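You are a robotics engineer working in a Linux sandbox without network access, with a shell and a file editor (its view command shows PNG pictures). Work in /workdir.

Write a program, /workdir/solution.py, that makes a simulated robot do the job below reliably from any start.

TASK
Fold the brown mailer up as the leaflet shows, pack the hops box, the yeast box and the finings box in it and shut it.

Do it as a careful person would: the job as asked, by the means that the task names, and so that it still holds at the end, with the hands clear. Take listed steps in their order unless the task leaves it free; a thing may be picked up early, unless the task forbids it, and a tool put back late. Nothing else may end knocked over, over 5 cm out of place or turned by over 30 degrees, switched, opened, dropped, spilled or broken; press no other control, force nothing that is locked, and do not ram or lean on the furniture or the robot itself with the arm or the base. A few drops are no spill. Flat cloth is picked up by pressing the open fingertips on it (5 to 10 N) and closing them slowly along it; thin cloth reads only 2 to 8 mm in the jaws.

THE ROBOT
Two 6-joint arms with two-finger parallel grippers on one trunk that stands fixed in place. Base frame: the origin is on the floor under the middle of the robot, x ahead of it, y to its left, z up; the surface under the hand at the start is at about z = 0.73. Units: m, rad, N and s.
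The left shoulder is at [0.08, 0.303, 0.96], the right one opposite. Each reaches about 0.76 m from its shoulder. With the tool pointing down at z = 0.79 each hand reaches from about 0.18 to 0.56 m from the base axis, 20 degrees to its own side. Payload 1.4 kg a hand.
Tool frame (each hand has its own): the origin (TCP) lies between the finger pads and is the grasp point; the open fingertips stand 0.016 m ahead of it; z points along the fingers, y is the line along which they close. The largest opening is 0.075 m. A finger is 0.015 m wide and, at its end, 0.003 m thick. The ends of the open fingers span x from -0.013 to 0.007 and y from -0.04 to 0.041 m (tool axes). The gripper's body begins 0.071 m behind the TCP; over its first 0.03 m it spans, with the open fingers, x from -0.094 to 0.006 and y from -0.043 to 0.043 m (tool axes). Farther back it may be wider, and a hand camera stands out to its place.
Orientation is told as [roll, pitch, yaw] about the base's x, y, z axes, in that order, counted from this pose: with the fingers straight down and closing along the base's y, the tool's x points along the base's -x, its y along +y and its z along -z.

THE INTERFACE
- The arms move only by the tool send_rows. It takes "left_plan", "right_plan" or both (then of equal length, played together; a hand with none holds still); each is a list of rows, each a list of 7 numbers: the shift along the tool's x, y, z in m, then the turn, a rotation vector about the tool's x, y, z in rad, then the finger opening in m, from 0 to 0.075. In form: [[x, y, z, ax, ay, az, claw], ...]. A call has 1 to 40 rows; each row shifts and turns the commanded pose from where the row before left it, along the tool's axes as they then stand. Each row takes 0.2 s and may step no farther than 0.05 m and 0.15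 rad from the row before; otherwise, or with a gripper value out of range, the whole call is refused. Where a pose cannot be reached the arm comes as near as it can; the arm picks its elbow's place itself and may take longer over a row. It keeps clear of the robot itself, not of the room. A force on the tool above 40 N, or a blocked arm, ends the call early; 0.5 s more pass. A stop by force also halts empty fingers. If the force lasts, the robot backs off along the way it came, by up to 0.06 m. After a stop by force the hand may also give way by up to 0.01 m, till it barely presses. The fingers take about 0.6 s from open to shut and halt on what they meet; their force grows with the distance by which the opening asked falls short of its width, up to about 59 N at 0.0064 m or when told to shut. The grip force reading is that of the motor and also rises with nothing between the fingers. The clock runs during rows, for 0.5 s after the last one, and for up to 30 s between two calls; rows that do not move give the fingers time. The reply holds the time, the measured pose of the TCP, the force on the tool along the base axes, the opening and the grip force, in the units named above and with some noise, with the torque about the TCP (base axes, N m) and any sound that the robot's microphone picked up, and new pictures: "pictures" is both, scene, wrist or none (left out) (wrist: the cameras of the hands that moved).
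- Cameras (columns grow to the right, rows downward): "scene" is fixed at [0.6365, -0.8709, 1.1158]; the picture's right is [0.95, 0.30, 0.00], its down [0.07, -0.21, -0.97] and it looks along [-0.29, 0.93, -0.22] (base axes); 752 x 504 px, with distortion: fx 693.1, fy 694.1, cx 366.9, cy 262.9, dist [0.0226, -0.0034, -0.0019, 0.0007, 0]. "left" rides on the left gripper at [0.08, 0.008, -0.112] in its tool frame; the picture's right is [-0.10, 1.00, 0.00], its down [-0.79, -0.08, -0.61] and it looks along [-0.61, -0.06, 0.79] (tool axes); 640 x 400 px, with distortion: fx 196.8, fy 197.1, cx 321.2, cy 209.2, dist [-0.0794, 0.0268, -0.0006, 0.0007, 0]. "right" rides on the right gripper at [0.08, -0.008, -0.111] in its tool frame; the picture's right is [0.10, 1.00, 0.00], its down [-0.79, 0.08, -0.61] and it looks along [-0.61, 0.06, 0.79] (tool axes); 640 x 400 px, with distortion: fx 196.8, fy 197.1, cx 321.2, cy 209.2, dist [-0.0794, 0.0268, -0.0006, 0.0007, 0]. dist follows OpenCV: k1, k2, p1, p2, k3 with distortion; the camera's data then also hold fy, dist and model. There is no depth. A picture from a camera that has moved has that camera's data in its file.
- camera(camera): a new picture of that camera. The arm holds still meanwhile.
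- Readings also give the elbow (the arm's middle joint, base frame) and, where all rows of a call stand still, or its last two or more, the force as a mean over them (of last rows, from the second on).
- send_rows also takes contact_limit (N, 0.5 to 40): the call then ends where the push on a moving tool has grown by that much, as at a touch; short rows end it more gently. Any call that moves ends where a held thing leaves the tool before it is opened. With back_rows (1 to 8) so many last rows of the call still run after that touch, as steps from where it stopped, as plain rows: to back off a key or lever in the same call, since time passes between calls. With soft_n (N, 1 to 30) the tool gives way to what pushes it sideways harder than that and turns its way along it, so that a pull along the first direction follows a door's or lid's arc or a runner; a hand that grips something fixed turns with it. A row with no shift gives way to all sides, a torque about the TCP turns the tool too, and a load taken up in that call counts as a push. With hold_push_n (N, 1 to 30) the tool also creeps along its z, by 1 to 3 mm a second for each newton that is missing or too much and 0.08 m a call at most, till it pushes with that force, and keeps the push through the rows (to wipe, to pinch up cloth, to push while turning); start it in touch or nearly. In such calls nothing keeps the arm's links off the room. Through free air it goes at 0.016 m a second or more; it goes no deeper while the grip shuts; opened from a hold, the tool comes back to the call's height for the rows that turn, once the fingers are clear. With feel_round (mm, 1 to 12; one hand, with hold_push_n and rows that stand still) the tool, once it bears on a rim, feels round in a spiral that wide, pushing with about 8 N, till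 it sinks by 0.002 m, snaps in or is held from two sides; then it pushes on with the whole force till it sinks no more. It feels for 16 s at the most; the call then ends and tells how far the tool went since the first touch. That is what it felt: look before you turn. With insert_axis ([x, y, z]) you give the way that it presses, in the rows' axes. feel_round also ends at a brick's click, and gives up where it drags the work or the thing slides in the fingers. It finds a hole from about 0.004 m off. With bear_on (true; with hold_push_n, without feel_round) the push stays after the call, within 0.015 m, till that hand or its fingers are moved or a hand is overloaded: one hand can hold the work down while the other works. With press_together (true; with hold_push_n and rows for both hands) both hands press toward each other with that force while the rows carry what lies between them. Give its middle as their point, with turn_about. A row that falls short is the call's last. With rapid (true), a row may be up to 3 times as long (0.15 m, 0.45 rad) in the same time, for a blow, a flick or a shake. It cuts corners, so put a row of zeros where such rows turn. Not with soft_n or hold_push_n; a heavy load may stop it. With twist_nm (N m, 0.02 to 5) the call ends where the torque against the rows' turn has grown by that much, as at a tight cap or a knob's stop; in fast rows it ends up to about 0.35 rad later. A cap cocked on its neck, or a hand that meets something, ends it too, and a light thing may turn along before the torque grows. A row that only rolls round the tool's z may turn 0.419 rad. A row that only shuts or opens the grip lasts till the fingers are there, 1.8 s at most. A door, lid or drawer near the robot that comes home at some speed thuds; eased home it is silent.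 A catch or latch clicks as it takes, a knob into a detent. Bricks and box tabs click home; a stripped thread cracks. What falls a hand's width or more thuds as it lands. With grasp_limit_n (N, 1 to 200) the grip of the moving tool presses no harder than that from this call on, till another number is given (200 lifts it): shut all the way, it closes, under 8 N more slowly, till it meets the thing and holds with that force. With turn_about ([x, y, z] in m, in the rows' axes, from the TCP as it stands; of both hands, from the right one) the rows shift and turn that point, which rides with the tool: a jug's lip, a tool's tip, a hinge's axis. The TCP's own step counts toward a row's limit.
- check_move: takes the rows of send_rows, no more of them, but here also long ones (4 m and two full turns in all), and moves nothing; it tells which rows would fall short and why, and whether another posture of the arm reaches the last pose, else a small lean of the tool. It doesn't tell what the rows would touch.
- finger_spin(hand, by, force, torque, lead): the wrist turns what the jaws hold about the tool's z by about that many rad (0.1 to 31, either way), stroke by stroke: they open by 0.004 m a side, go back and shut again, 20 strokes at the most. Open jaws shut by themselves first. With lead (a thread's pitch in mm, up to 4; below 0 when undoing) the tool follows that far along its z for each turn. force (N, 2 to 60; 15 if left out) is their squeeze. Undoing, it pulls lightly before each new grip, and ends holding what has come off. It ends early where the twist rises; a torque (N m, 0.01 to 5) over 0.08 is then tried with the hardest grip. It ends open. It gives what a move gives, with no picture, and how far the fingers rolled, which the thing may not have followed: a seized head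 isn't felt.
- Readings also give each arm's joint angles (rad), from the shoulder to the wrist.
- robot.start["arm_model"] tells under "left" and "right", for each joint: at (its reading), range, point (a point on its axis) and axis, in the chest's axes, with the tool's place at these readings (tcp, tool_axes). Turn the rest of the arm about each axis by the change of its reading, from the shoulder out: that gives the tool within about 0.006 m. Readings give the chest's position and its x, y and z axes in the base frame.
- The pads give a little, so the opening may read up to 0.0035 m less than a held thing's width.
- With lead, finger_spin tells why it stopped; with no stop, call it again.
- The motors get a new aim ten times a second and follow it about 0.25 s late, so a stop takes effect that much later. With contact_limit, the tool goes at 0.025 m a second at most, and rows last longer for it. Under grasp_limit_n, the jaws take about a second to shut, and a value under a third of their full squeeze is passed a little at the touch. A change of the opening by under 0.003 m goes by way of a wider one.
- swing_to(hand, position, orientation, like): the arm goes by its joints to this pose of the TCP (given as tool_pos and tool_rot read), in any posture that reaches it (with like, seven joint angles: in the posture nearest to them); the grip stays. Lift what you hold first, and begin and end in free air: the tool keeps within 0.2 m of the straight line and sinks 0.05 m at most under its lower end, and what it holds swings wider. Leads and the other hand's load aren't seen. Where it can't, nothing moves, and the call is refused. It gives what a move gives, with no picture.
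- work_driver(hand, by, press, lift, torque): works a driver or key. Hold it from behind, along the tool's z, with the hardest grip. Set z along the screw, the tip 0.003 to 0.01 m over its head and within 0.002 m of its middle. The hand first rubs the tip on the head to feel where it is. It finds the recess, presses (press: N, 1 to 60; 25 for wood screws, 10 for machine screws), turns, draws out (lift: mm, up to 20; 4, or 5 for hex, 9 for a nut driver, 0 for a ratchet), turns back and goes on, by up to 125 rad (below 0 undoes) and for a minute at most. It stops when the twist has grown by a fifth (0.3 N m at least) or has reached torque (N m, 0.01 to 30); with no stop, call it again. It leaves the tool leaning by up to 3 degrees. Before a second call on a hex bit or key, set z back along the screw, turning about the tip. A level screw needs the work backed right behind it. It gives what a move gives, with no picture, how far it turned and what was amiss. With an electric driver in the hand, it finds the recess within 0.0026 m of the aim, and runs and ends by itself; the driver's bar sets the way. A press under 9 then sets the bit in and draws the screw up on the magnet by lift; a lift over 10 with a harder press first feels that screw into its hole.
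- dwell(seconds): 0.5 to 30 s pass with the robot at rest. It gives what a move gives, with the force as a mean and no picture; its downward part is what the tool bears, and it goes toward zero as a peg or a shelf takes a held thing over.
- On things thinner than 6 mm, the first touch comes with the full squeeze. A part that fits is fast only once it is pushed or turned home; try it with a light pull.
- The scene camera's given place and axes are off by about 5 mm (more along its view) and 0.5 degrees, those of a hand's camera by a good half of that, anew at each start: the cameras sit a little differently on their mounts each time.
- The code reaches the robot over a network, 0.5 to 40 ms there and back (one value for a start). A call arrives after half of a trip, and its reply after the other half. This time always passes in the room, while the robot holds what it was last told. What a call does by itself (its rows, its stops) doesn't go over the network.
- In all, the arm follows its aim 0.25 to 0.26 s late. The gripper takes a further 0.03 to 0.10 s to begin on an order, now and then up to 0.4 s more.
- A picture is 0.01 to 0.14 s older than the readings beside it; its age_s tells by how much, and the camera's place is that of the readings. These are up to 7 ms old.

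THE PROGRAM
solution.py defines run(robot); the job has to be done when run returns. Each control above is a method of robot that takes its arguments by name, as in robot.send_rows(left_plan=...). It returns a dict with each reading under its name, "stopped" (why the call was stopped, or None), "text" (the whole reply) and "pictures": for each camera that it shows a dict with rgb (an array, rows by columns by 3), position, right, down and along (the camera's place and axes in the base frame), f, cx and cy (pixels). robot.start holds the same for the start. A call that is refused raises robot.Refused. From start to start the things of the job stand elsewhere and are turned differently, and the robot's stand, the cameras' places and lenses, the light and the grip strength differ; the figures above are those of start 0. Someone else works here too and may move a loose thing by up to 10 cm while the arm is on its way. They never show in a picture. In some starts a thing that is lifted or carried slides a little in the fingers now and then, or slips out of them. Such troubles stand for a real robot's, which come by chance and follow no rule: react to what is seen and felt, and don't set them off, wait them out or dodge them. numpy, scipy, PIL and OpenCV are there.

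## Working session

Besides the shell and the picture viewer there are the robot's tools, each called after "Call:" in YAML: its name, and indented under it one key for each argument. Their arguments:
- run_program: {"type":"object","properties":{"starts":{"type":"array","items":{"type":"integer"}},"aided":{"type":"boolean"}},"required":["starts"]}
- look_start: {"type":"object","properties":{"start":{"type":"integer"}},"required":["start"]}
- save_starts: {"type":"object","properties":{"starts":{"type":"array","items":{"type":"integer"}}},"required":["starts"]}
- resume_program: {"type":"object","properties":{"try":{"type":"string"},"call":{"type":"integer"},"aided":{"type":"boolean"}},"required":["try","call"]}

Start 0 reads:
t: 0.0
left_tool_pos: [0.301, 0.3437, 0.9891]
left_tool_rot: [-0.002, -0.007, -0.01]
left_ft_force: [-0.4, -0.5, -0.9]
left_ft_torque: [0.03, 0.0, 0.0]
left_gripper_width: 0.075
left_finger_force: 0.2
left_joint angles: [-0.152, 0.056, 0.0, 1.731, 1.349, 1.567, -0.162]
left_elbow: [0.094, 0.3051, 1.224]
right_tool_pos: [0.2722, 0.0296, 0.9425]
right_tool_rot: [0.005, -0.003, 0.007]
right_ft_force: [-0.4, -1.4, 0.2]
right_ft_torque: [-0.02, -0.02, 0.01]
right_gripper_width: 0.075
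right_finger_force: 0.0
right_joint angles: [0.911, 0.576, 0.0, 1.229, 1.33, 1.571, 0.902]
right_elbow: [0.1612, -0.1712, 1.181]
chest position: [-0.0001, 0.0001, 0.9601]
chest axes: [[1.0, 0.0, 0.0], [0.0, 1.0, 0.0], [0.0, 0.0, 1.0]]
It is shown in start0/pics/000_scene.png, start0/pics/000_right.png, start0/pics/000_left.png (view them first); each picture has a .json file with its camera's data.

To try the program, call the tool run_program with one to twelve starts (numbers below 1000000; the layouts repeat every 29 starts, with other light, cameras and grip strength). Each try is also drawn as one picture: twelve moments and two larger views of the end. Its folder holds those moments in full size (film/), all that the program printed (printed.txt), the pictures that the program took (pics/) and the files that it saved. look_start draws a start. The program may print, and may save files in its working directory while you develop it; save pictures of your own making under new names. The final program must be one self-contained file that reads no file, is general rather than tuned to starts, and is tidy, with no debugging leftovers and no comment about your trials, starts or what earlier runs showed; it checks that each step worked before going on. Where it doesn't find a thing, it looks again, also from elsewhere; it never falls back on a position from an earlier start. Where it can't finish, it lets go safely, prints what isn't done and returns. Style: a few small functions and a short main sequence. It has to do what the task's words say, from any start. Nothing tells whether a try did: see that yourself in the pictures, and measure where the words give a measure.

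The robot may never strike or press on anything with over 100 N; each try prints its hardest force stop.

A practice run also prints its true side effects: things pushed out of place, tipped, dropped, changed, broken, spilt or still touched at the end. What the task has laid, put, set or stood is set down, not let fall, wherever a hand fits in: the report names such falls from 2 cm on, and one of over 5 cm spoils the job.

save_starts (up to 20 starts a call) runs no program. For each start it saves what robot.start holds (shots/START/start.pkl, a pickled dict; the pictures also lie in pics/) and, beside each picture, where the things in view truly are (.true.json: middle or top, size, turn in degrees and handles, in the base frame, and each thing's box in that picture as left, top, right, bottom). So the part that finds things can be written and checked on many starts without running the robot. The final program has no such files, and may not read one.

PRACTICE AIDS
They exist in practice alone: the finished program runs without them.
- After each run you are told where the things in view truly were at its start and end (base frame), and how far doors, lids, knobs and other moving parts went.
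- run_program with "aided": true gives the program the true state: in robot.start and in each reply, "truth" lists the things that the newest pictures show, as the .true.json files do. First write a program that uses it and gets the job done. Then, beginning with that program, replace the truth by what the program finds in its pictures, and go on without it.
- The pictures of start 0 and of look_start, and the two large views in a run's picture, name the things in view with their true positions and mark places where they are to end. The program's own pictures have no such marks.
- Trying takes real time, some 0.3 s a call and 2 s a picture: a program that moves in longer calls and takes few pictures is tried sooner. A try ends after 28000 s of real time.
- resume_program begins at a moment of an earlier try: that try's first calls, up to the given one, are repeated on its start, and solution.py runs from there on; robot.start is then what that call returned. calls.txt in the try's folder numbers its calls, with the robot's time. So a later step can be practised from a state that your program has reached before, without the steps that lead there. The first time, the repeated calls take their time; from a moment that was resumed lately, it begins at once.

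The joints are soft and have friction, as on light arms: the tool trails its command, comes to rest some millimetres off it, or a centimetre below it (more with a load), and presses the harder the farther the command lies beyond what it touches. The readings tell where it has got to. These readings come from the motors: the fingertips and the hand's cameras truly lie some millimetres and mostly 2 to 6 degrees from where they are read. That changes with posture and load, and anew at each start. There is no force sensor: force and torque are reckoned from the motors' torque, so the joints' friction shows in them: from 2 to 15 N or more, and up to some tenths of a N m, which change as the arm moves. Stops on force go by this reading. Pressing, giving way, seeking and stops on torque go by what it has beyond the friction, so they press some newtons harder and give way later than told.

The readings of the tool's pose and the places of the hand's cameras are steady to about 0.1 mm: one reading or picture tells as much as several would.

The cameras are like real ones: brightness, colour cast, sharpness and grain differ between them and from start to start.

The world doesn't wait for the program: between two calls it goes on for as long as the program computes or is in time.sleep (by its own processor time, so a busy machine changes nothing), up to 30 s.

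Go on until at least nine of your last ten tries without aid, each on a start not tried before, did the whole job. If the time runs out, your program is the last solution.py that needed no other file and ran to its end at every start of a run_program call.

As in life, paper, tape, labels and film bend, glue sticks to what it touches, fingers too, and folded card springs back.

```bash
cd /workdir && ls -laR . | head -50 && cat start0/pics/*.json
```

```text
.:
total 16
drwxr-xr-x  4 agent agent 4096 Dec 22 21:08 .
drwxr-xr-x 22 root  root  4096 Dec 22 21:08 ..
drwxr-xr-x  2 agent agent 4096 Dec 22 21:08 pics
drwxr-xr-x  3 agent agent 4096 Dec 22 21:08 start0

./pics:
total 8
drwxr-xr-x 2 agent agent 4096 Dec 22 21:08 .
drwxr-xr-x 4 agent agent 4096 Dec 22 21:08 ..

./start0:
total 12
drwxr-xr-x 3 agent agent 4096 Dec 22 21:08 .
drwxr-xr-x 4 agent agent 4096 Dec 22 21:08 ..
drwxr-xr-x 2 agent agent 4096 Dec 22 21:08 pics

./start0/pics:
total 1280
drwxr-xr-x 2 agent agent   4096 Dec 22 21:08 .
drwxr-xr-x 3 agent agent   4096 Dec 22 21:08 ..
-rw-r--r-- 1 agent agent    274 Jan  1  1970 000_left.json
-rw-r--r-- 1 agent agent 358430 Jan  1  1970 000_left.png
-rw-r--r-- 1 agent agent    276 Jan  1  1970 000_right.json
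-rw-r--r-- 1 agent agent 383168 Jan  1  1970 000_right.png
-rw-r--r-- 1 agent agent    275 Jan  1  1970 000_scene.json
-rw-r--r-- 1 agent agent 540728 Jan  1  1970 000_scene.png
{"position": [0.2208, 0.3525, 1.1], "right": [0.1087, 0.9941, -0.001], "down": [0.7824, -0.0849, 0.6169], "along": [0.6132, -0.0678, -0.787], "f": 196.8, "cx": 321.2, "cy": 209.2, "fy": 197.1, "dist": [-0.0794, 0.0268, -0.0006, 0.0007, 0], "model": "radial", "age_s": 0.027}{"position": [0.192, 0.0207, 1.0543], "right": [-0.1047, 0.9945, 0.0054], "down": [0.7844, 0.0792, 0.6152], "along": [0.6114, 0.0687, -0.7884], "f": 196.8, "cx": 321.2, "cy": 209.2, "fy": 197.1, "dist": [-0.0794, 0.0268, -0.0006, 0.0007, 0], "model": "radial", "age_s": 0.034}{"position": [0.6365, -0.8709, 1.1158], "right": [0.9535, 0.3013, 0.0], "down": [0.0675, -0.2136, -0.9746], "along": [-0.2937, 0.9293, -0.224], "f": 693.1, "cx": 366.9, "cy": 262.9, "fy": 694.1, "dist": [0.0226, -0.0034, -0.0019, 0.0007, 0], "model": "radial", "age_s": 0.05}
```

View /workdir/start0/pics/000_scene.png

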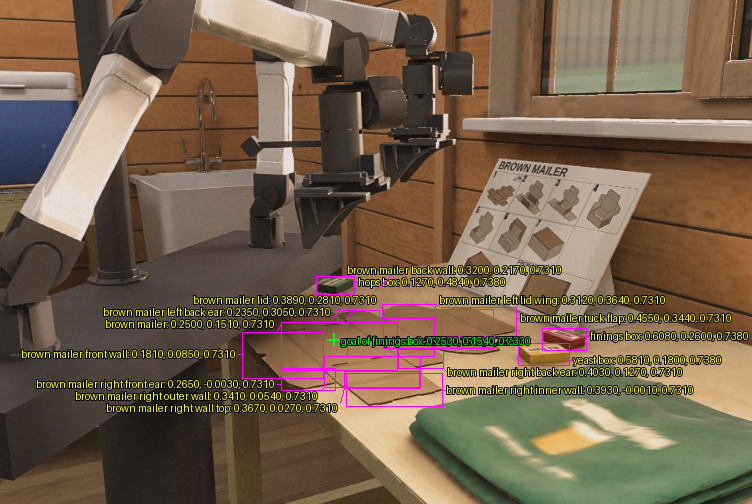

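View /workdir/start0/pics/000_right.png

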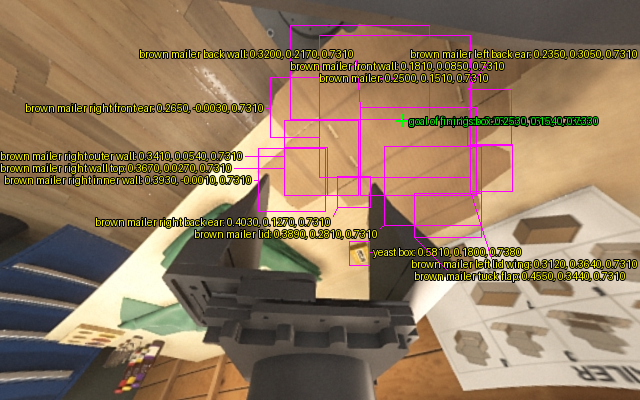

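View /workdir/start0/pics/000_left.png

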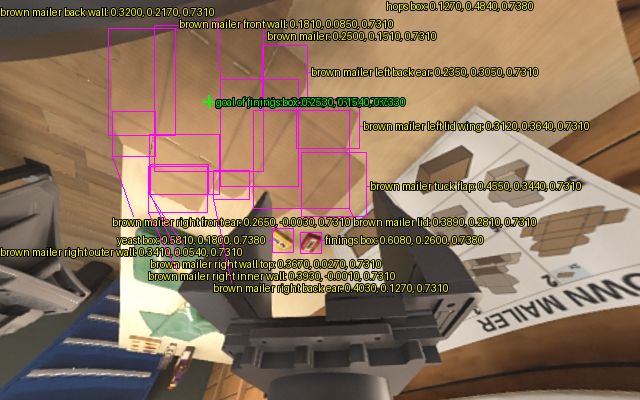

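Call:
save_starts:
  starts: [0,1,2,3,4,5,6,7,8,9,10,11,12,13,14,15,16,17,18,19]

```text
shots/0: start.pkl, pics/000_scene.true.json, pics/000_right.true.json, pics/000_left.true.json
shots/1: start.pkl, pics/000_scene.true.json, pics/000_right.true.json, pics/000_left.true.json
shots/2: start.pkl, pics/000_scene.true.json, pics/000_right.true.json, pics/000_left.true.json
shots/3: start.pkl, pics/000_scene.true.json, pics/000_right.true.json, pics/000_left.true.json
shots/4: start.pkl, pics/000_scene.true.json, pics/000_right.true.json, pics/000_left.true.json
shots/5: start.pkl, pics/000_scene.true.json, pics/000_right.true.json, pics/000_left.true.json
shots/6: start.pkl, pics/000_scene.true.json, pics/000_right.true.json, pics/000_left.true.json
shots/7: start.pkl, pics/000_scene.true.json, pics/000_right.true.json, pics/000_left.true.json
shots/8: start.pkl, pics/000_scene.true.json, pics/000_right.true.json, pics/000_left.true.json
shots/9: start.pkl, pics/000_scene.true.json, pics/000_right.true.json, pics/000_left.true.json
shots/10: start.pkl, pics/000_scene.true.json, pics/000_right.true.json, pics/000_left.true.json
shots/11: start.pkl, pics/000_scene.true.json, pics/000_right.true.json, pics/000_left.true.json
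shots/12: start.pkl, pics/000_scene.true.json, pics/000_right.true.json, pics/000_left.true.json
shots/13: start.pkl, pics/000_scene.true.json, pics/000_right.true.json, pics/000_left.true.json
shots/14: start.pkl, pics/000_scene.true.json, pics/000_right.true.json, pics/000_left.true.json
shots/15: start.pkl, pics/000_scene.true.json, pics/000_right.true.json, pics/000_left.true.json
shots/16: start.pkl, pics/000_scene.true.json, pics/000_right.true.json, pics/000_left.true.json
shots/17: start.pkl, pics/000_scene.true.json, pics/000_right.true.json, pics/000_left.true.json
shots/18: start.pkl, pics/000_scene.true.json, pics/000_right.true.json, pics/000_left.true.json
shots/19: start.pkl, pics/000_scene.true.json, pics/000_right.true.json, pics/000_left.true.json
```

Call:
save_starts:
  starts: [20,21,22,23,24,25,26,27,28]

```text
shots/20: start.pkl, pics/000_scene.true.json, pics/000_right.true.json, pics/000_left.true.json
shots/21: start.pkl, pics/000_scene.true.json, pics/000_right.true.json, pics/000_left.true.json
shots/22: start.pkl, pics/000_scene.true.json, pics/000_right.true.json, pics/000_left.true.json
shots/23: start.pkl, pics/000_scene.true.json, pics/000_right.true.json, pics/000_left.true.json
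shots/24: start.pkl, pics/000_scene.true.json, pics/000_right.true.json, pics/000_left.true.json
shots/25: start.pkl, pics/000_scene.true.json, pics/000_right.true.json, pics/000_left.true.json
shots/26: start.pkl, pics/000_scene.true.json, pics/000_right.true.json, pics/000_left.true.json
shots/27: start.pkl, pics/000_scene.true.json, pics/000_right.true.json, pics/000_left.true.json
shots/28: start.pkl, pics/000_scene.true.json, pics/000_right.true.json, pics/000_left.true.json
```

```bash
cd /workdir && ls -R shots/0 && python3 -c "
import json,pickle
d=json.load(open('shots/0/pics/000_scene.true.json'))
print(type(d))
for x in (d if isinstance(d,list) else d.items()): print(x)
s=pickle.load(open('shots/0/start.pkl','rb'))
for k,v in s.items():
    if k=='pictures':
        for c,p in v.items(): print(c,{a:(b if a!='rgb' else b.shape) for a,b in p.items()})
    else: print(k,repr(v))
"; nproc; free -g; python3 -V; pip list 2>/dev/null
```

```text
shots/0:
pics
start.pkl

shots/0/pics:
000_left.json
000_left.png
000_left.true.json
000_right.json
000_right.png
000_right.true.json
000_scene.json
000_scene.png
000_scene.true.json
<class 'dict'>
('time_s', 0.0)
('things', [{'name': 'brown mailer', 'centre': [0.25, 0.151, 0.731], 'size': [0.196, 0.123, 0.003], 'yaw': -47.0, 'tilt': 0, 'foot_top_z': [0.73, 0.733], 'box': [281, 322, 397, 370]}, {'name': 'hops box', 'centre': [0.127, 0.484, 0.738], 'size': [0.074, 0.048, 0.017], 'yaw': -101.0, 'tilt': 0, 'foot_top_z': [0.73, 0.747], 'box': [316, 276, 354, 294]}, {'name': 'brown mailer inside', 'top': [0.253, 0.154, 0.733], 'size': [0.152, 0.096], 'yaw': -47.0}, {'name': 'yeast box', 'centre': [0.581, 0.18, 0.738], 'size': [0.064, 0.044, 0.016], 'yaw': -151.0, 'tilt': 0, 'foot_top_z': [0.73, 0.746], 'box': [518, 343, 569, 365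]}, {'name': 'finings box', 'centre': [0.608, 0.26, 0.738], 'size': [0.056, 0.038, 0.016], 'yaw': 143.0, 'tilt': 0, 'foot_top_z': [0.73, 0.746], 'box': [542, 328, 586, 350]}, {'name': 'brown mailer right front ear', 'centre': [0.265, -0.003, 0.731], 'handles': [[0.283, -0.016, 0.731]], 'moves': 'turns', 'axis': [-0.73, -0.68, 0.0], 'pivot': [0.245, 0.016, 0.731], 'now': -0.0, 'shut_open': [90.0, 0.0], 'box': [281, 368, 335, 390]}, {'name': 'brown mailer right outer wall', 'centre': [0.341, 0.054, 0.731], 'moves': 'turns', 'axis': [-0.73, -0.68, 0.0], 'pivot': [0.318, 0.079, 0.731], 'now': 0.0, 'shut_open': [90.0, 0.0], 'box': [324, 356, 420, 387]}, {'name': 'brown mailer right wall top', 'centre': [0.367, 0.027, 0.731], 'moves': 'turns', 'axis': [-0.73, -0.68, 0.0], 'pivot': [0.365, 0.029, 0.731], 'now': 0.0, 'shut_open': [90.0, 0.0], 'box': [344, 371, 419, 388]}, {'name': 'brown mailer front wall', 'centre': [0.181, 0.085, 0.731], 'moves': 'turns', 'axis': [-0.68, 0.73, 0.0], 'pivot': [0.206, 0.109, 0.731], 'now': 0.0, 'shut_open': [90.0, 0.0], 'box': [242, 332, 323, 378]}, {'name': 'brown mailer right inner wall', 'centre': [0.393, -0.001, 0.731], 'handles': [[0.411, -0.02, 0.731]], 'moves': 'turns', 'axis': [-0.73, -0.68, 0.0], 'pivot': [0.37, 0.024, 0.731], 'now': 0.0, 'shut_open': [90.0, 0.0], 'box': [346, 373, 442, 406]}, {'name': 'brown mailer left lid wing', 'centre': [0.312, 0.364, 0.731], 'handles': [[0.303, 0.391, 0.731]], 'moves': 'turns', 'axis': [0.73, 0.68, 0.0], 'pivot': [0.328, 0.344, 0.731], 'now': 0.0, 'shut_open': [90.0, 0.0], 'box': [382, 304, 435, 318]}, {'name': 'brown mailer right back ear', 'centre': [0.403, 0.127, 0.731], 'handles': [[0.415, 0.108, 0.731]], 'moves': 'turns', 'axis': [-0.73, -0.68, 0.0], 'pivot': [0.386, 0.148, 0.731], 'now': 0.0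, 'shut_open': [90.0, 0.0], 'box': [398, 349, 443, 368]}, {'name': 'brown mailer left back ear', 'centre': [0.235, 0.305, 0.731], 'handles': [[0.218, 0.318, 0.731]], 'moves': 'turns', 'axis': [0.73, 0.68, 0.0], 'pivot': [0.256, 0.286, 0.731], 'now': 0.0, 'shut_open': [90.0, 0.0], 'box': [337, 310, 379, 322]}, {'name': 'brown mailer lid', 'centre': [0.389, 0.281, 0.731], 'moves': 'turns', 'axis': [0.68, -0.73, 0.0], 'pivot': [0.345, 0.24, 0.731], 'now': -0.0, 'shut_open': [90.0, 0.0], 'box': [383, 309, 493, 348]}, {'name': 'brown mailer back wall', 'centre': [0.32, 0.217, 0.731], 'moves': 'turns', 'axis': [0.68, -0.73, 0.0], 'pivot': [0.295, 0.193, 0.731], 'now': -0.0, 'shut_open': [90.0, 0.0], 'box': [347, 317, 434, 356]}, {'name': 'brown mailer tuck flap', 'centre': [0.455, 0.344, 0.731], 'handles': [[0.472, 0.359, 0.731]], 'moves': 'turns', 'axis': [0.68, -0.73, 0.0], 'pivot': [0.433, 0.322, 0.731], 'now': -0.0, 'shut_open': [90.0, 0.0], 'box': [441, 307, 516, 336]}])
stopped None
text 't: 0.0\nleft_tool_pos: [0.301, 0.3437, 0.9891]\nleft_tool_rot: [-0.002, -0.007, -0.01]\nleft_ft_force: [-0.4, -0.5, -0.9]\nleft_ft_torque: [0.03, 0.0, 0.0]\nleft_gripper_width: 0.075\nleft_finger_force: 0.2\nleft_joint angles: [-0.152, 0.056, 0.0, 1.731, 1.349, 1.567, -0.162]\nleft_elbow: [0.094, 0.3051, 1.224]\nright_tool_pos: [0.2722, 0.0296, 0.9425]\nright_tool_rot: [0.005, -0.003, 0.007]\nright_ft_force: [-0.4, -1.4, 0.2]\nright_ft_torque: [-0.02, -0.02, 0.01]\nright_gripper_width: 0.075\nright_finger_force: 0.0\nright_joint angles: [0.911, 0.576, 0.0, 1.229, 1.33, 1.571, 0.902]\nright_elbow: [0.1612, -0.1712, 1.181]\nchest position: [-0.0001, 0.0001, 0.9601]\nchest axes: [[1.0, 0.0, 0.0], [0.0, 1.0, 0.0], [0.0, 0.0, 1.0]]'
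t 0.0
left_tool_pos [0.301, 0.3437, 0.9891]
left_tool_rot [-0.002, -0.007, -0.01]
left_ft_force [-0.4, -0.5, -0.9]
left_ft_torque [0.03, 0.0, 0.0]
left_gripper_width 0.075
left_finger_force 0.2
left_joint angles [-0.152, 0.056, 0.0, 1.731, 1.349, 1.567, -0.162]
left_elbow [0.094, 0.3051, 1.224]
right_tool_pos [0.2722, 0.0296, 0.9425]
right_tool_rot [0.005, -0.003, 0.007]
right_ft_force [-0.4, -1.4, 0.2]
right_ft_torque [-0.02, -0.02, 0.01]
right_gripper_width 0.075
right_finger_force 0.0
right_joint angles [0.911, 0.576, 0.0, 1.229, 1.33, 1.571, 0.902]
right_elbow [0.1612, -0.1712, 1.181]
chest position [-0.0001, 0.0001, 0.9601]
chest axes [[1.0, 0.0, 0.0], [0.0, 1.0, 0.0], [0.0, 0.0, 1.0]]
scene {'position': array([ 0.6365, -0.8709,  1.1158]), 'right': array([0.9535, 0.3013, 0.    ]), 'down': array([ 0.0675, -0.2136, -0.9746]), 'along': array([-0.2937,  0.9293, -0.224 ]), 'f': 693.1, 'cx': 366.9, 'cy': 262.9, 'fy': 694.1, 'dist': array([ 0.0226, -0.0034, -0.0019,  0.0007,  0.    ]), 'model': 'radial', 'age_s': 0.05, 'rgb': (504, 752, 3)}
right {'position': array([0.192 , 0.0207, 1.0543]), 'right': array([-0.1047,  0.9945,  0.0054]), 'down': array([0.7844, 0.0792, 0.6152]), 'along': array([ 0.6114,  0.0687, -0.7884]), 'f': 196.8, 'cx': 321.2, 'cy': 209.2, 'fy': 197.1, 'dist': array([-0.0794,  0.0268, -0.0006,  0.0007,  0.    ]), 'model': 'radial', 'age_s': 0.034, 'rgb': (400, 640, 3)}
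left {'position': array([0.2208, 0.3525, 1.1   ]), 'right': array([ 0.1087,  0.9941, -0.001 ]), 'down': array([ 0.7824, -0.0849,  0.6169]), 'along': array([ 0.6132, -0.0678, -0.787 ]), 'f': 196.8, 'cx': 321.2, 'cy': 209.2, 'fy': 197.1, 'dist': array([-0.0794,  0.0268, -0.0006,  0.0007,  0.    ]), 'model': 'radial', 'age_s': 0.027, 'rgb': (400, 640, 3)}
arm_model {'left': {'at': [-0.15184, 0.05585, 0.0, 1.73102, 1.34862, 1.56765, -0.16284], 'range': [[-2.58309, 3.01942], [-1.53589, 2.05949], [0.0, 0.0], [0.03491, 3.05433], [-1.53589, 1.53589], [0.03491, 3.10669], [-2.05949, 2.05949]], 'point': [[0.06, 0.3, -0.0409], [0.0798, 0.303, 0.0], [0.0798, 0.303, 0.0], [0.0943, 0.3052, 0.2636], [0.3436, 0.3434, 0.2697], [0.3831, 0.3494, 0.1959], [0.3443, 0.3434, 0.1604]], 'axis': [[0.0, 0.0, -1.0], [-0.1513, 0.9885, 0.0], [0.0, 0.0, 0.0], [-0.1513, 0.9885, 0.0], [-0.1513, 0.9885, 0.0], [0.9885, 0.1513, 0.0062], [-0.0066, 0.0022, 1.0]], 'slides': [False, False, False, False, False, False, False], 'tcp': [0.3011, 0.3436, 0.0291], 'tool_axes': [[-0.9999, 0.0111, -0.0066], [0.0111, 0.9999, -0.0021], [0.0066, -0.0022, -1.0]]}, 'right': {'at': [0.91019, 0.57648, 0.0, 1.22801, 1.33046, 1.5708, 0.90286], 'range': [[-2.58309, 3.01942], [-1.53589, 2.05949], [0.0, 0.0], [0.03491, 3.05433], [-1.53589, 1.53589], [0.03491, 3.10669], [-2.05949, 2.05949]], 'point': [[0.06, -0.3, -0.0409], [0.0723, -0.2842, 0.0], [0.0723, -0.2842, 0.0], [0.1606, -0.1705, 0.2213], [0.3153, 0.0286, 0.2229], [0.3399, 0.0602, 0.1492], [0.3158, 0.0292, 0.1136]], 'axis': [[0.0, 0.0, 1.0], [-0.7897, 0.6136, 0.0], [0.0, 0.0, 0.0], [-0.7897, 0.6136, 0.0], [-0.7897, 0.6136, 0.0], [-0.6135, -0.7896, -0.0065], [0.004, 0.0051, -1.0]], 'slides': [False, False, False, False, False, False, False], 'tcp': [0.2723, 0.0295, -0.0175],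 'tool_axes': [[-1.0, -0.0075, -0.004], [-0.0075, 1.0, 0.0051], [0.004, 0.0051, -1.0]]}}
2
               total        used        free      shared  buff/cache   available
Mem:               3           0           3           0           0           3
Swap:              0           0           0
Python 3.13.15
```

View /workdir/shots/0/pics/000_scene.png

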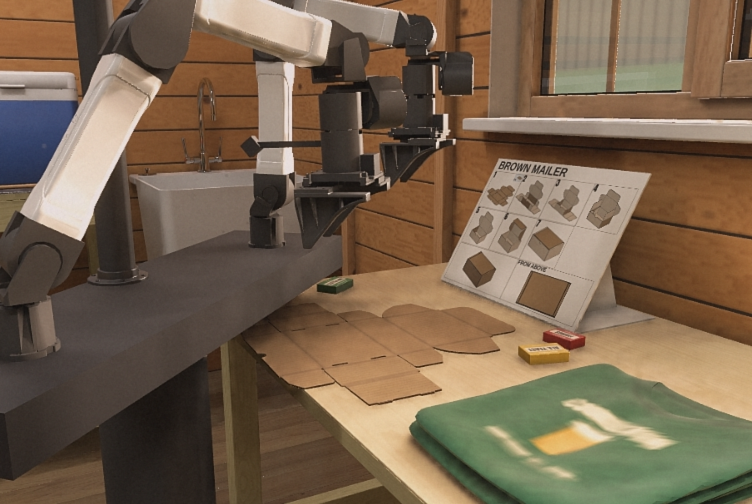

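```bash
cd /workdir && mkdir -p dev v && cat > dev/common.py <<'E'
import json,pickle,numpy as np,cv2
def truth(s):
    T={}
    for c in ('scene','left','right'):
        for t in json.load(open(f'/workdir/shots/{s}/pics/000_{c}.true.json'))['things']:
            T.setdefault(t['name'],t)
    return T
def start(s): return pickle.load(open(f'/workdir/shots/{s}/start.pkl','rb'))
def save(name,rgb): cv2.imwrite('/workdir/v/'+name,np.ascontiguousarray(rgb[...,::-1]) if rgb.ndim==3 else rgb)
def tile(ims,n):
    h=max(i.shape[0] for i in ims);w=max(i.shape[1] for i in ims)
    out=np.zeros((h*((len(ims)+n-1)//n),w*n,3),np.uint8)
    for k,i in enumerate(ims): out[k//n*h:k//n*h+i.shape[0],k%n*w:k%n*w+i.shape[1]]=i
    return out
E
cd dev && python3 -c "
from common import *
for s in range(29):
    T=truth(s);S=start(s)
    m=T['brown mailer']
    print(s,m['centre'],m['size'],m['yaw'],[ (n[:5],T[n]['centre'][:2],T[n]['size'],T[n]['yaw']) for n in T if 'mailer' not in n],S['pictures']['scene']['position'])
ims=[cv2.resize(start(s)['pictures']['scene']['rgb'],(500,335),interpolation=cv2.INTER_AREA) for s in range(12)]
save('a.png',tile(ims,3))
"
```

```text
0 [0.25, 0.151, 0.731] [0.196, 0.123, 0.003] -47.0 [('hops ', [0.127, 0.484], [0.074, 0.048, 0.017], -101.0), ('yeast', [0.581, 0.18], [0.064, 0.044, 0.016], -151.0), ('finin', [0.608, 0.26], [0.056, 0.038, 0.016], 143.0)] [ 0.6365 -0.8709  1.1158]
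1 [0.332, 0.103, 0.731] [0.196, 0.123, 0.003] -78.0 [('hops ', [0.454, 0.35], [0.074, 0.048, 0.017], -173.0), ('yeast', [0.476, -0.269], [0.064, 0.044, 0.016], -1.0), ('finin', [0.588, -0.086], [0.056, 0.038, 0.016], -41.0)] [ 0.238  -0.7594  1.1001]
2 [0.292, -0.099, 0.731] [0.196, 0.123, 0.003] -89.0 [('hops ', [0.547, 0.131], [0.074, 0.048, 0.017], -159.0), ('yeast', [0.4, -0.4], [0.064, 0.044, 0.016], 80.0), ('finin', [0.492, -0.338], [0.056, 0.038, 0.016], 8.0)] [0.2578 0.6781 1.1764]
3 [0.289, -0.109, 0.731] [0.196, 0.123, 0.003] -91.0 [('hops ', [0.313, 0.207], [0.074, 0.048, 0.017], 43.0), ('yeast', [0.392, -0.338], [0.064, 0.044, 0.016], 120.0), ('finin', [0.542, -0.362], [0.056, 0.038, 0.016], -2.0)] [0.0358 0.6588 1.2413]
4 [0.37, -0.076, 0.731] [0.196, 0.123, 0.003] -103.0 [('hops ', [0.61, 0.166], [0.074, 0.048, 0.017], -99.0), ('yeast', [0.548, -0.344], [0.064, 0.044, 0.016], 30.0), ('finin', [0.657, -0.34], [0.056, 0.038, 0.016], 70.0)] [0.0917 0.6548 1.1399]
5 [0.296, 0.029, 0.731] [0.196, 0.123, 0.003] -72.0 [('hops ', [0.517, 0.295], [0.074, 0.048, 0.017], 72.0), ('yeast', [0.53, -0.118], [0.064, 0.044, 0.016], -79.0), ('finin', [0.5, -0.267], [0.056, 0.038, 0.016], -28.0), ('folde', [0.357, -0.495], [0.286, 0.372, 0.02], -89.0)] [0.0288 0.7255 1.2952]
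6 [0.391, -0.047, 0.731] [0.196, 0.123, 0.003] -92.0 [('hops ', [0.602, 0.195], [0.074, 0.048, 0.017], -26.0), ('yeast', [0.543, -0.317], [0.064, 0.044, 0.016], -75.0), ('finin', [0.689, -0.358], [0.056, 0.038, 0.016], -34.0)] [0.2813 0.75   1.0905]
7 [0.271, 0.078, 0.731] [0.196, 0.123, 0.003] -107.0 [('hops ', [0.536, 0.238], [0.074, 0.048, 0.017], 110.0), ('yeast', [0.359, -0.182], [0.064, 0.044, 0.016], 131.0), ('finin', [0.529, -0.187], [0.056, 0.038, 0.016], 133.0), ('folde', [0.357, -0.445], [0.286, 0.372, 0.02], -89.0)] [0.241  0.7964 1.1861]
8 [0.375, 0.093, 0.731] [0.196, 0.123, 0.003] -103.0 [('hops ', [0.57, 0.333], [0.074, 0.048, 0.017], 29.0), ('yeast', [0.612, -0.258], [0.064, 0.044, 0.016], -173.0), ('finin', [0.519, -0.243], [0.056, 0.038, 0.016], 17.0), ('folde', [0.457, -0.495], [0.286, 0.372, 0.02], -89.0)] [0.2283 0.9118 1.0787]
9 [0.363, -0.063, 0.731] [0.196, 0.123, 0.003] -69.0 [('hops ', [0.462, 0.183], [0.074, 0.048, 0.017], 34.0), ('yeast', [0.58, -0.319], [0.064, 0.044, 0.016], 45.0), ('finin', [0.652, -0.216], [0.056, 0.038, 0.016], -134.0)] [0.2114 0.7017 1.1739]
10 [0.286, -0.019, 0.731] [0.196, 0.123, 0.003] -84.0 [('hops ', [0.386, 0.268], [0.074, 0.048, 0.017], -63.0), ('yeast', [0.475, -0.24], [0.064, 0.044, 0.016], -142.0), ('finin', [0.56, -0.261], [0.056, 0.038, 0.016], -74.0)] [0.2312 0.8386 1.0568]
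11 [0.31, 0.047, 0.731] [0.196, 0.123, 0.003] -110.0 [('hops ', [0.5, 0.299], [0.074, 0.048, 0.017], 162.0), ('yeast', [0.363, -0.189], [0.064, 0.044, 0.016], -36.0), ('finin', [0.585, -0.19], [0.056, 0.038, 0.016], -137.0)] [0.1741 0.823  1.119 ]
12 [0.265, -0.025, 0.731] [0.196, 0.123, 0.003] -107.0 [('hops ', [0.497, 0.172], [0.074, 0.048, 0.017], -174.0), ('yeast', [0.539, -0.261], [0.064, 0.044, 0.016], 59.0), ('finin', [0.267, -0.353], [0.056, 0.038, 0.016], -37.0)] [ 0.0217 -0.821   1.2512]
13 [0.347, 0.104, 0.731] [0.196, 0.123, 0.003] -77.0 [('hops ', [0.53, 0.355], [0.074, 0.048, 0.017], 111.0), ('yeast', [0.409, -0.23], [0.064, 0.044, 0.016], 51.0), ('finin', [0.592, -0.108], [0.056, 0.038, 0.016], 67.0)] [ 0.1537 -0.7203  1.1647]
14 [0.316, -0.143, 0.731] [0.196, 0.123, 0.003] -107.0 [('hops ', [0.542, 0.056], [0.074, 0.048, 0.017], 16.0), ('yeast', [0.487, -0.42], [0.064, 0.044, 0.016], 142.0), ('finin', [0.612, -0.379], [0.056, 0.038, 0.016], -79.0)] [-0.0975 -1.1709  1.3629]
15 [0.344, 0.044, 0.731] [0.196, 0.123, 0.003] -72.0 [('hops ', [0.604, 0.332], [0.074, 0.048, 0.017], -137.0), ('yeast', [0.472, -0.242], [0.064, 0.044, 0.016], 169.0), ('finin', [0.67, -0.268], [0.056, 0.038, 0.016], 4.0)] [0.1877 0.8705 1.1655]
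16 [0.286, 0.006, 0.731] [0.196, 0.123, 0.003] -81.0 [('hops ', [0.452, 0.269], [0.074, 0.048, 0.017], -162.0), ('yeast', [0.462, -0.242], [0.064, 0.044, 0.016], 7.0), ('finin', [0.622, -0.308], [0.056, 0.038, 0.016], -123.0), ('folde', [0.357, -0.545], [0.286, 0.372, 0.02], -89.0)] [0.0877 0.7377 1.1349]
17 [0.393, -0.004, 0.731] [0.196, 0.123, 0.003] -126.0 [('hops ', [0.641, 0.252], [0.074, 0.048, 0.017], 26.0), ('yeast', [0.52, -0.299], [0.064, 0.044, 0.016], -11.0), ('finin', [0.686, -0.301], [0.056, 0.038, 0.016], -73.0)] [0.1398 0.7358 1.2496]
18 [0.307, 0.051, 0.731] [0.196, 0.123, 0.003] -124.0 [('hops ', [0.506, 0.319], [0.074, 0.048, 0.017], -167.0), ('yeast', [0.494, -0.239], [0.064, 0.044, 0.016], 30.0), ('finin', [0.596, -0.255], [0.056, 0.038, 0.016], -122.0)] [ 0.1697 -0.7874  1.0913]
19 [0.405, 0.013, 0.731] [0.196, 0.123, 0.003] -76.0 [('hops ', [0.624, 0.228], [0.074, 0.048, 0.017], -27.0), ('yeast', [0.401, -0.29], [0.064, 0.044, 0.016], 101.0), ('finin', [0.58, -0.292], [0.056, 0.038, 0.016], -12.0)] [ 0.1259 -0.8021  1.0752]
20 [0.292, -0.024, 0.731] [0.196, 0.123, 0.003] -89.0 [('hops ', [0.591, 0.236], [0.074, 0.048, 0.017], 113.0), ('yeast', [0.693, -0.249], [0.064, 0.044, 0.016], -30.0), ('finin', [0.398, -0.224], [0.056, 0.038, 0.016], 97.0)] [0.2983 0.8189 1.2154]
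21 [0.257, 0.035, 0.731] [0.196, 0.123, 0.003] -86.0 [('hops ', [0.352, 0.336], [0.074, 0.048, 0.017], 18.0), ('yeast', [0.49, -0.248], [0.064, 0.044, 0.016], 159.0), ('finin', [0.546, -0.092], [0.056, 0.038, 0.016], 88.0)] [ 0.073  -0.2704  2.0228]
22 [0.355, -0.037, 0.731] [0.196, 0.123, 0.003] -65.0 [('hops ', [0.389, 0.232], [0.074, 0.048, 0.017], -90.0), ('yeast', [0.677, -0.275], [0.064, 0.044, 0.016], 59.0), ('finin', [0.557, -0.277], [0.056, 0.038, 0.016], 79.0), ('folde', [0.407, -0.595], [0.286, 0.372, 0.02], -89.0)] [ 0.2033 -0.9524  1.0948]
23 [0.294, -0.009, 0.731] [0.196, 0.123, 0.003] -93.0 [('hops ', [0.487, 0.198], [0.074, 0.048, 0.017], -59.0), ('yeast', [0.401, -0.272], [0.064, 0.044, 0.016], -122.0), ('finin', [0.499, -0.273], [0.056, 0.038, 0.016], -12.0)] [ 0.0609 -0.7389  1.235 ]
24 [0.315, 0.01, 0.731] [0.196, 0.123, 0.003] -78.0 [('hops ', [0.442, 0.306], [0.074, 0.048, 0.017], -169.0), ('yeast', [0.528, -0.139], [0.064, 0.044, 0.016], -176.0), ('finin', [0.664, -0.235], [0.056, 0.038, 0.016], 180.0)] [ 0.0647 -1.1147  1.1985]
25 [0.327, -0.071, 0.731] [0.196, 0.123, 0.003] -103.0 [('hops ', [0.598, 0.168], [0.074, 0.048, 0.017], -180.0), ('yeast', [0.416, -0.31], [0.064, 0.044, 0.016], 50.0), ('finin', [0.575, -0.309], [0.056, 0.038, 0.016], -86.0)] [ 0.163  -0.8336  1.2509]
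26 [0.257, -0.061, 0.731] [0.196, 0.123, 0.003] -90.0 [('hops ', [0.479, 0.191], [0.074, 0.048, 0.017], 154.0), ('yeast', [0.428, -0.315], [0.064, 0.044, 0.016], -104.0), ('finin', [0.525, -0.294], [0.056, 0.038, 0.016], 127.0)] [0.1192 0.7022 1.2023]
27 [0.282, -0.068, 0.731] [0.196, 0.123, 0.003] -87.0 [('hops ', [0.493, 0.188], [0.074, 0.048, 0.017], 73.0), ('yeast', [0.421, -0.29], [0.064, 0.044, 0.016], -52.0), ('finin', [0.535, -0.259], [0.056, 0.038, 0.016], -158.0)] [0.0662 1.0227 1.3223]
28 [0.299, 0.046, 0.731] [0.196, 0.123, 0.003] -84.0 [('hops ', [0.534, 0.337], [0.074, 0.048, 0.017], 8.0), ('yeast', [0.512, -0.163], [0.064, 0.044, 0.016], 92.0), ('finin', [0.636, -0.174], [0.056, 0.038, 0.016], -158.0)] [0.0679 0.8662 1.1228]
```

View /workdir/v/a.png

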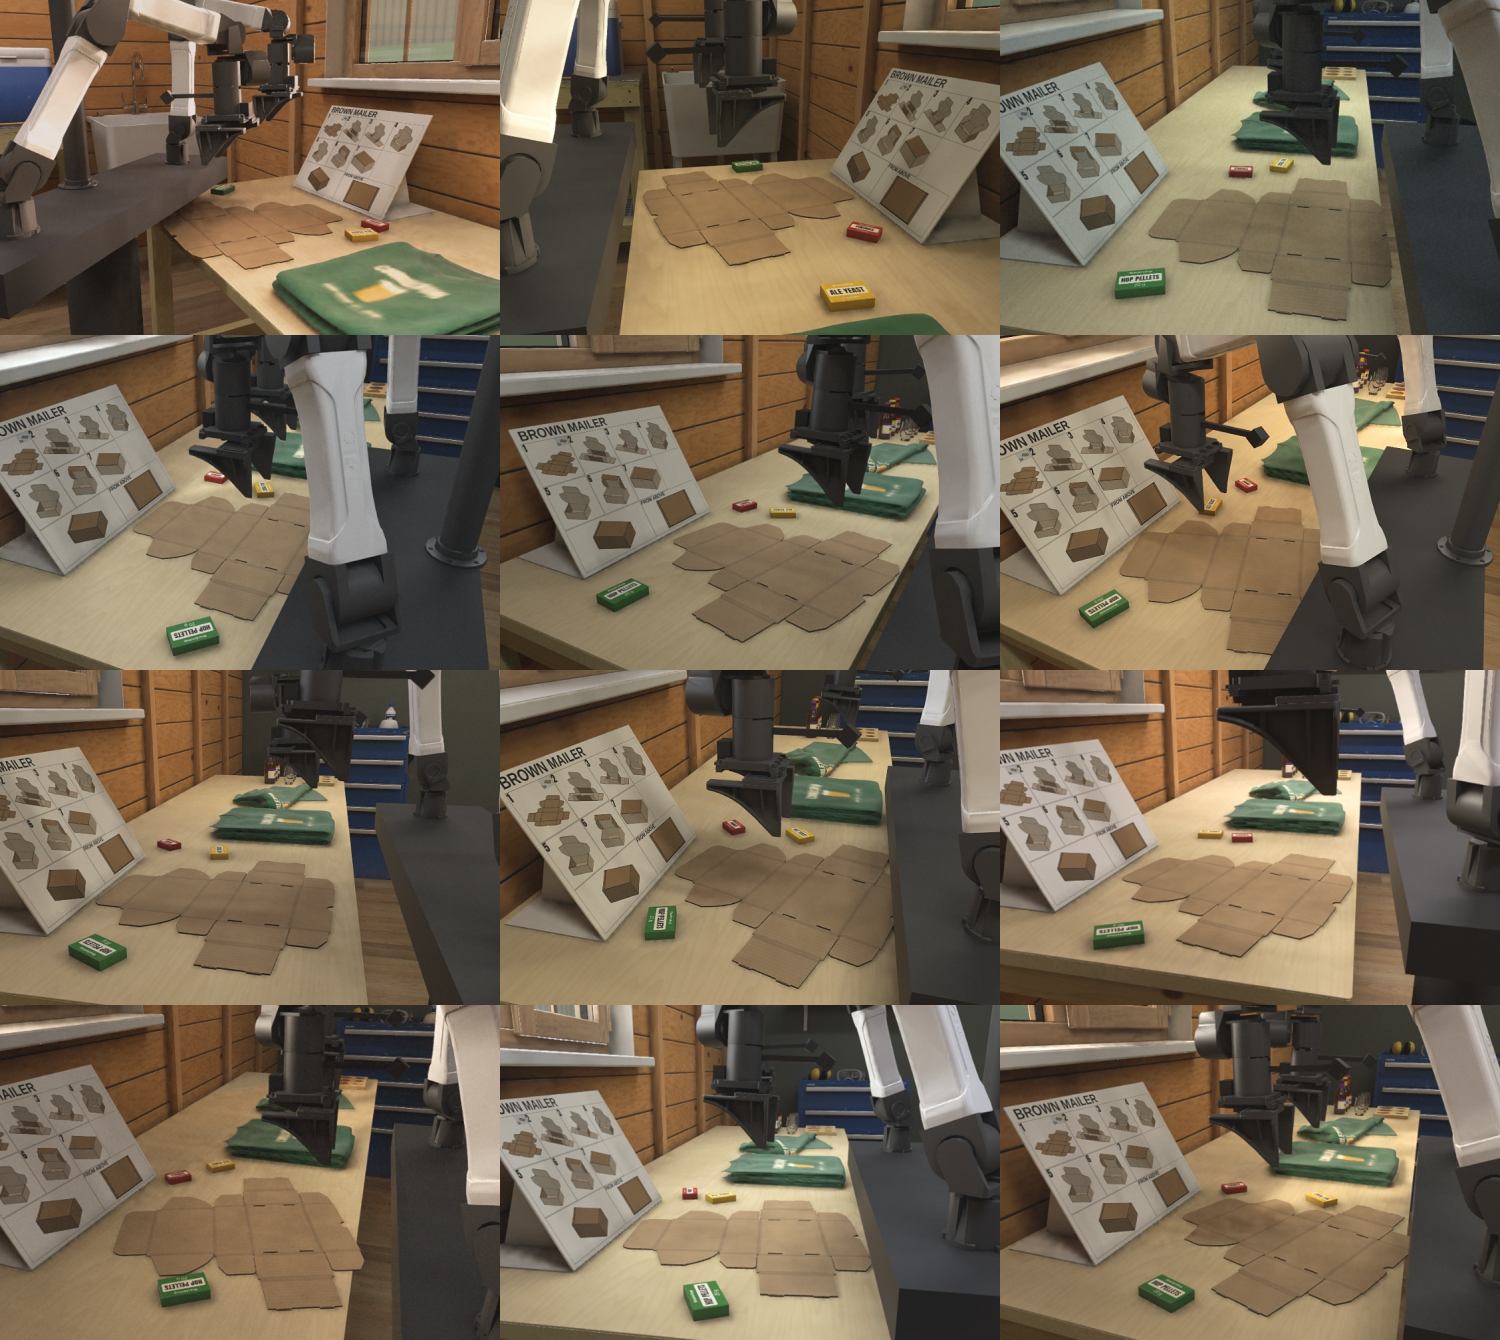

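```bash
cd /workdir/dev && python3 -c "
from common import *
a=start(4)['pictures']['scene']['rgb'][80:370,0:330]
b=start(8)['pictures']['scene']['rgb'][100:390,0:230]
save('a.png',np.hstack([cv2.resize(x,None,fx=3,fy=3,interpolation=cv2.INTER_CUBIC) for x in (a,b)]))
for s in (6,):
  for n,t in truth(s).items(): print({k:v for k,v in t.items() if k!='box'})
"
```

```text
{'name': 'brown mailer', 'centre': [0.391, -0.047, 0.731], 'size': [0.196, 0.123, 0.003], 'yaw': -92.0, 'tilt': 0, 'foot_top_z': [0.73, 0.733]}
{'name': 'hops box', 'centre': [0.602, 0.195, 0.738], 'size': [0.074, 0.048, 0.017], 'yaw': -26.0, 'tilt': 0, 'foot_top_z': [0.73, 0.747]}
{'name': 'brown mailer inside', 'top': [0.395, -0.047, 0.733], 'size': [0.152, 0.096], 'yaw': -92.0}
{'name': 'yeast box', 'centre': [0.543, -0.317, 0.738], 'size': [0.064, 0.044, 0.016], 'yaw': -75.0, 'tilt': 0, 'foot_top_z': [0.73, 0.746]}
{'name': 'finings box', 'centre': [0.689, -0.358, 0.738], 'size': [0.056, 0.038, 0.016], 'yaw': -34.0, 'tilt': 0, 'foot_top_z': [0.73, 0.746]}
{'name': 'brown mailer right inner wall', 'centre': [0.383, -0.255, 0.731], 'handles': [[0.382, -0.281, 0.731]], 'moves': 'turns', 'axis': [-1.0, 0.04, 0.0], 'pivot': [0.384, -0.221, 0.731], 'now': 0.0, 'shut_open': [90.0, 0.0]}
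{'name': 'brown mailer right wall top', 'centre': [0.385, -0.218, 0.731], 'moves': 'turns', 'axis': [-1.0, 0.04, 0.0], 'pivot': [0.385, -0.214, 0.731], 'now': 0.0, 'shut_open': [90.0, 0.0]}
{'name': 'brown mailer right front ear', 'centre': [0.292, -0.166, 0.731], 'handles': [[0.295, -0.188, 0.731]], 'moves': 'turns', 'axis': [-1.0, 0.04, 0.0], 'pivot': [0.291, -0.138, 0.731], 'now': -0.0, 'shut_open': [90.0, 0.0]}
{'name': 'brown mailer right outer wall', 'centre': [0.386, -0.18, 0.731], 'moves': 'turns', 'axis': [-1.0, 0.04, 0.0], 'pivot': [0.387, -0.145, 0.731], 'now': 0.0, 'shut_open': [90.0, 0.0]}
{'name': 'brown mailer left front ear', 'centre': [0.301, 0.079, 0.731], 'handles': [[0.306, 0.101, 0.731]], 'moves': 'turns', 'axis': [1.0, -0.04, 0.0], 'pivot': [0.298, 0.052, 0.731], 'now': -0.0, 'shut_open': [90.0, 0.0]}
{'name': 'brown mailer right back ear', 'centre': [0.481, -0.173, 0.731], 'handles': [[0.476, -0.195, 0.731]], 'moves': 'turns', 'axis': [-1.0, 0.04, 0.0], 'pivot': [0.484, -0.146, 0.731], 'now': 0.0, 'shut_open': [90.0, 0.0]}
{'name': 'brown mailer front wall', 'centre': [0.295, -0.043, 0.731], 'moves': 'turns', 'axis': [0.04, 1.0, 0.0], 'pivot': [0.33, -0.045, 0.731], 'now': 0.0, 'shut_open': [90.0, 0.0]}
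{'name': 'brown mailer left outer wall', 'centre': [0.396, 0.086, 0.731], 'moves': 'turns', 'axis': [1.0, -0.04, 0.0], 'pivot': [0.395, 0.051, 0.731], 'now': 0.0, 'shut_open': [90.0, 0.0]}
{'name': 'brown mailer left wall top', 'centre': [0.398, 0.124, 0.731], 'moves': 'turns', 'axis': [1.0, -0.04, 0.0], 'pivot': [0.398, 0.12, 0.731], 'now': 0.0, 'shut_open': [90.0, 0.0]}
{'name': 'brown mailer left inner wall', 'centre': [0.399, 0.161, 0.731], 'handles': [[0.4, 0.187, 0.731]], 'moves': 'turns', 'axis': [1.0, -0.04, 0.0], 'pivot': [0.398, 0.127, 0.731], 'now': 0.0, 'shut_open': [90.0, 0.0]}
{'name': 'brown mailer back wall', 'centre': [0.487, -0.051, 0.731], 'moves': 'turns', 'axis': [-0.04, -1.0, 0.0], 'pivot': [0.453, -0.049, 0.731], 'now': -0.0, 'shut_open': [90.0, 0.0]}
```

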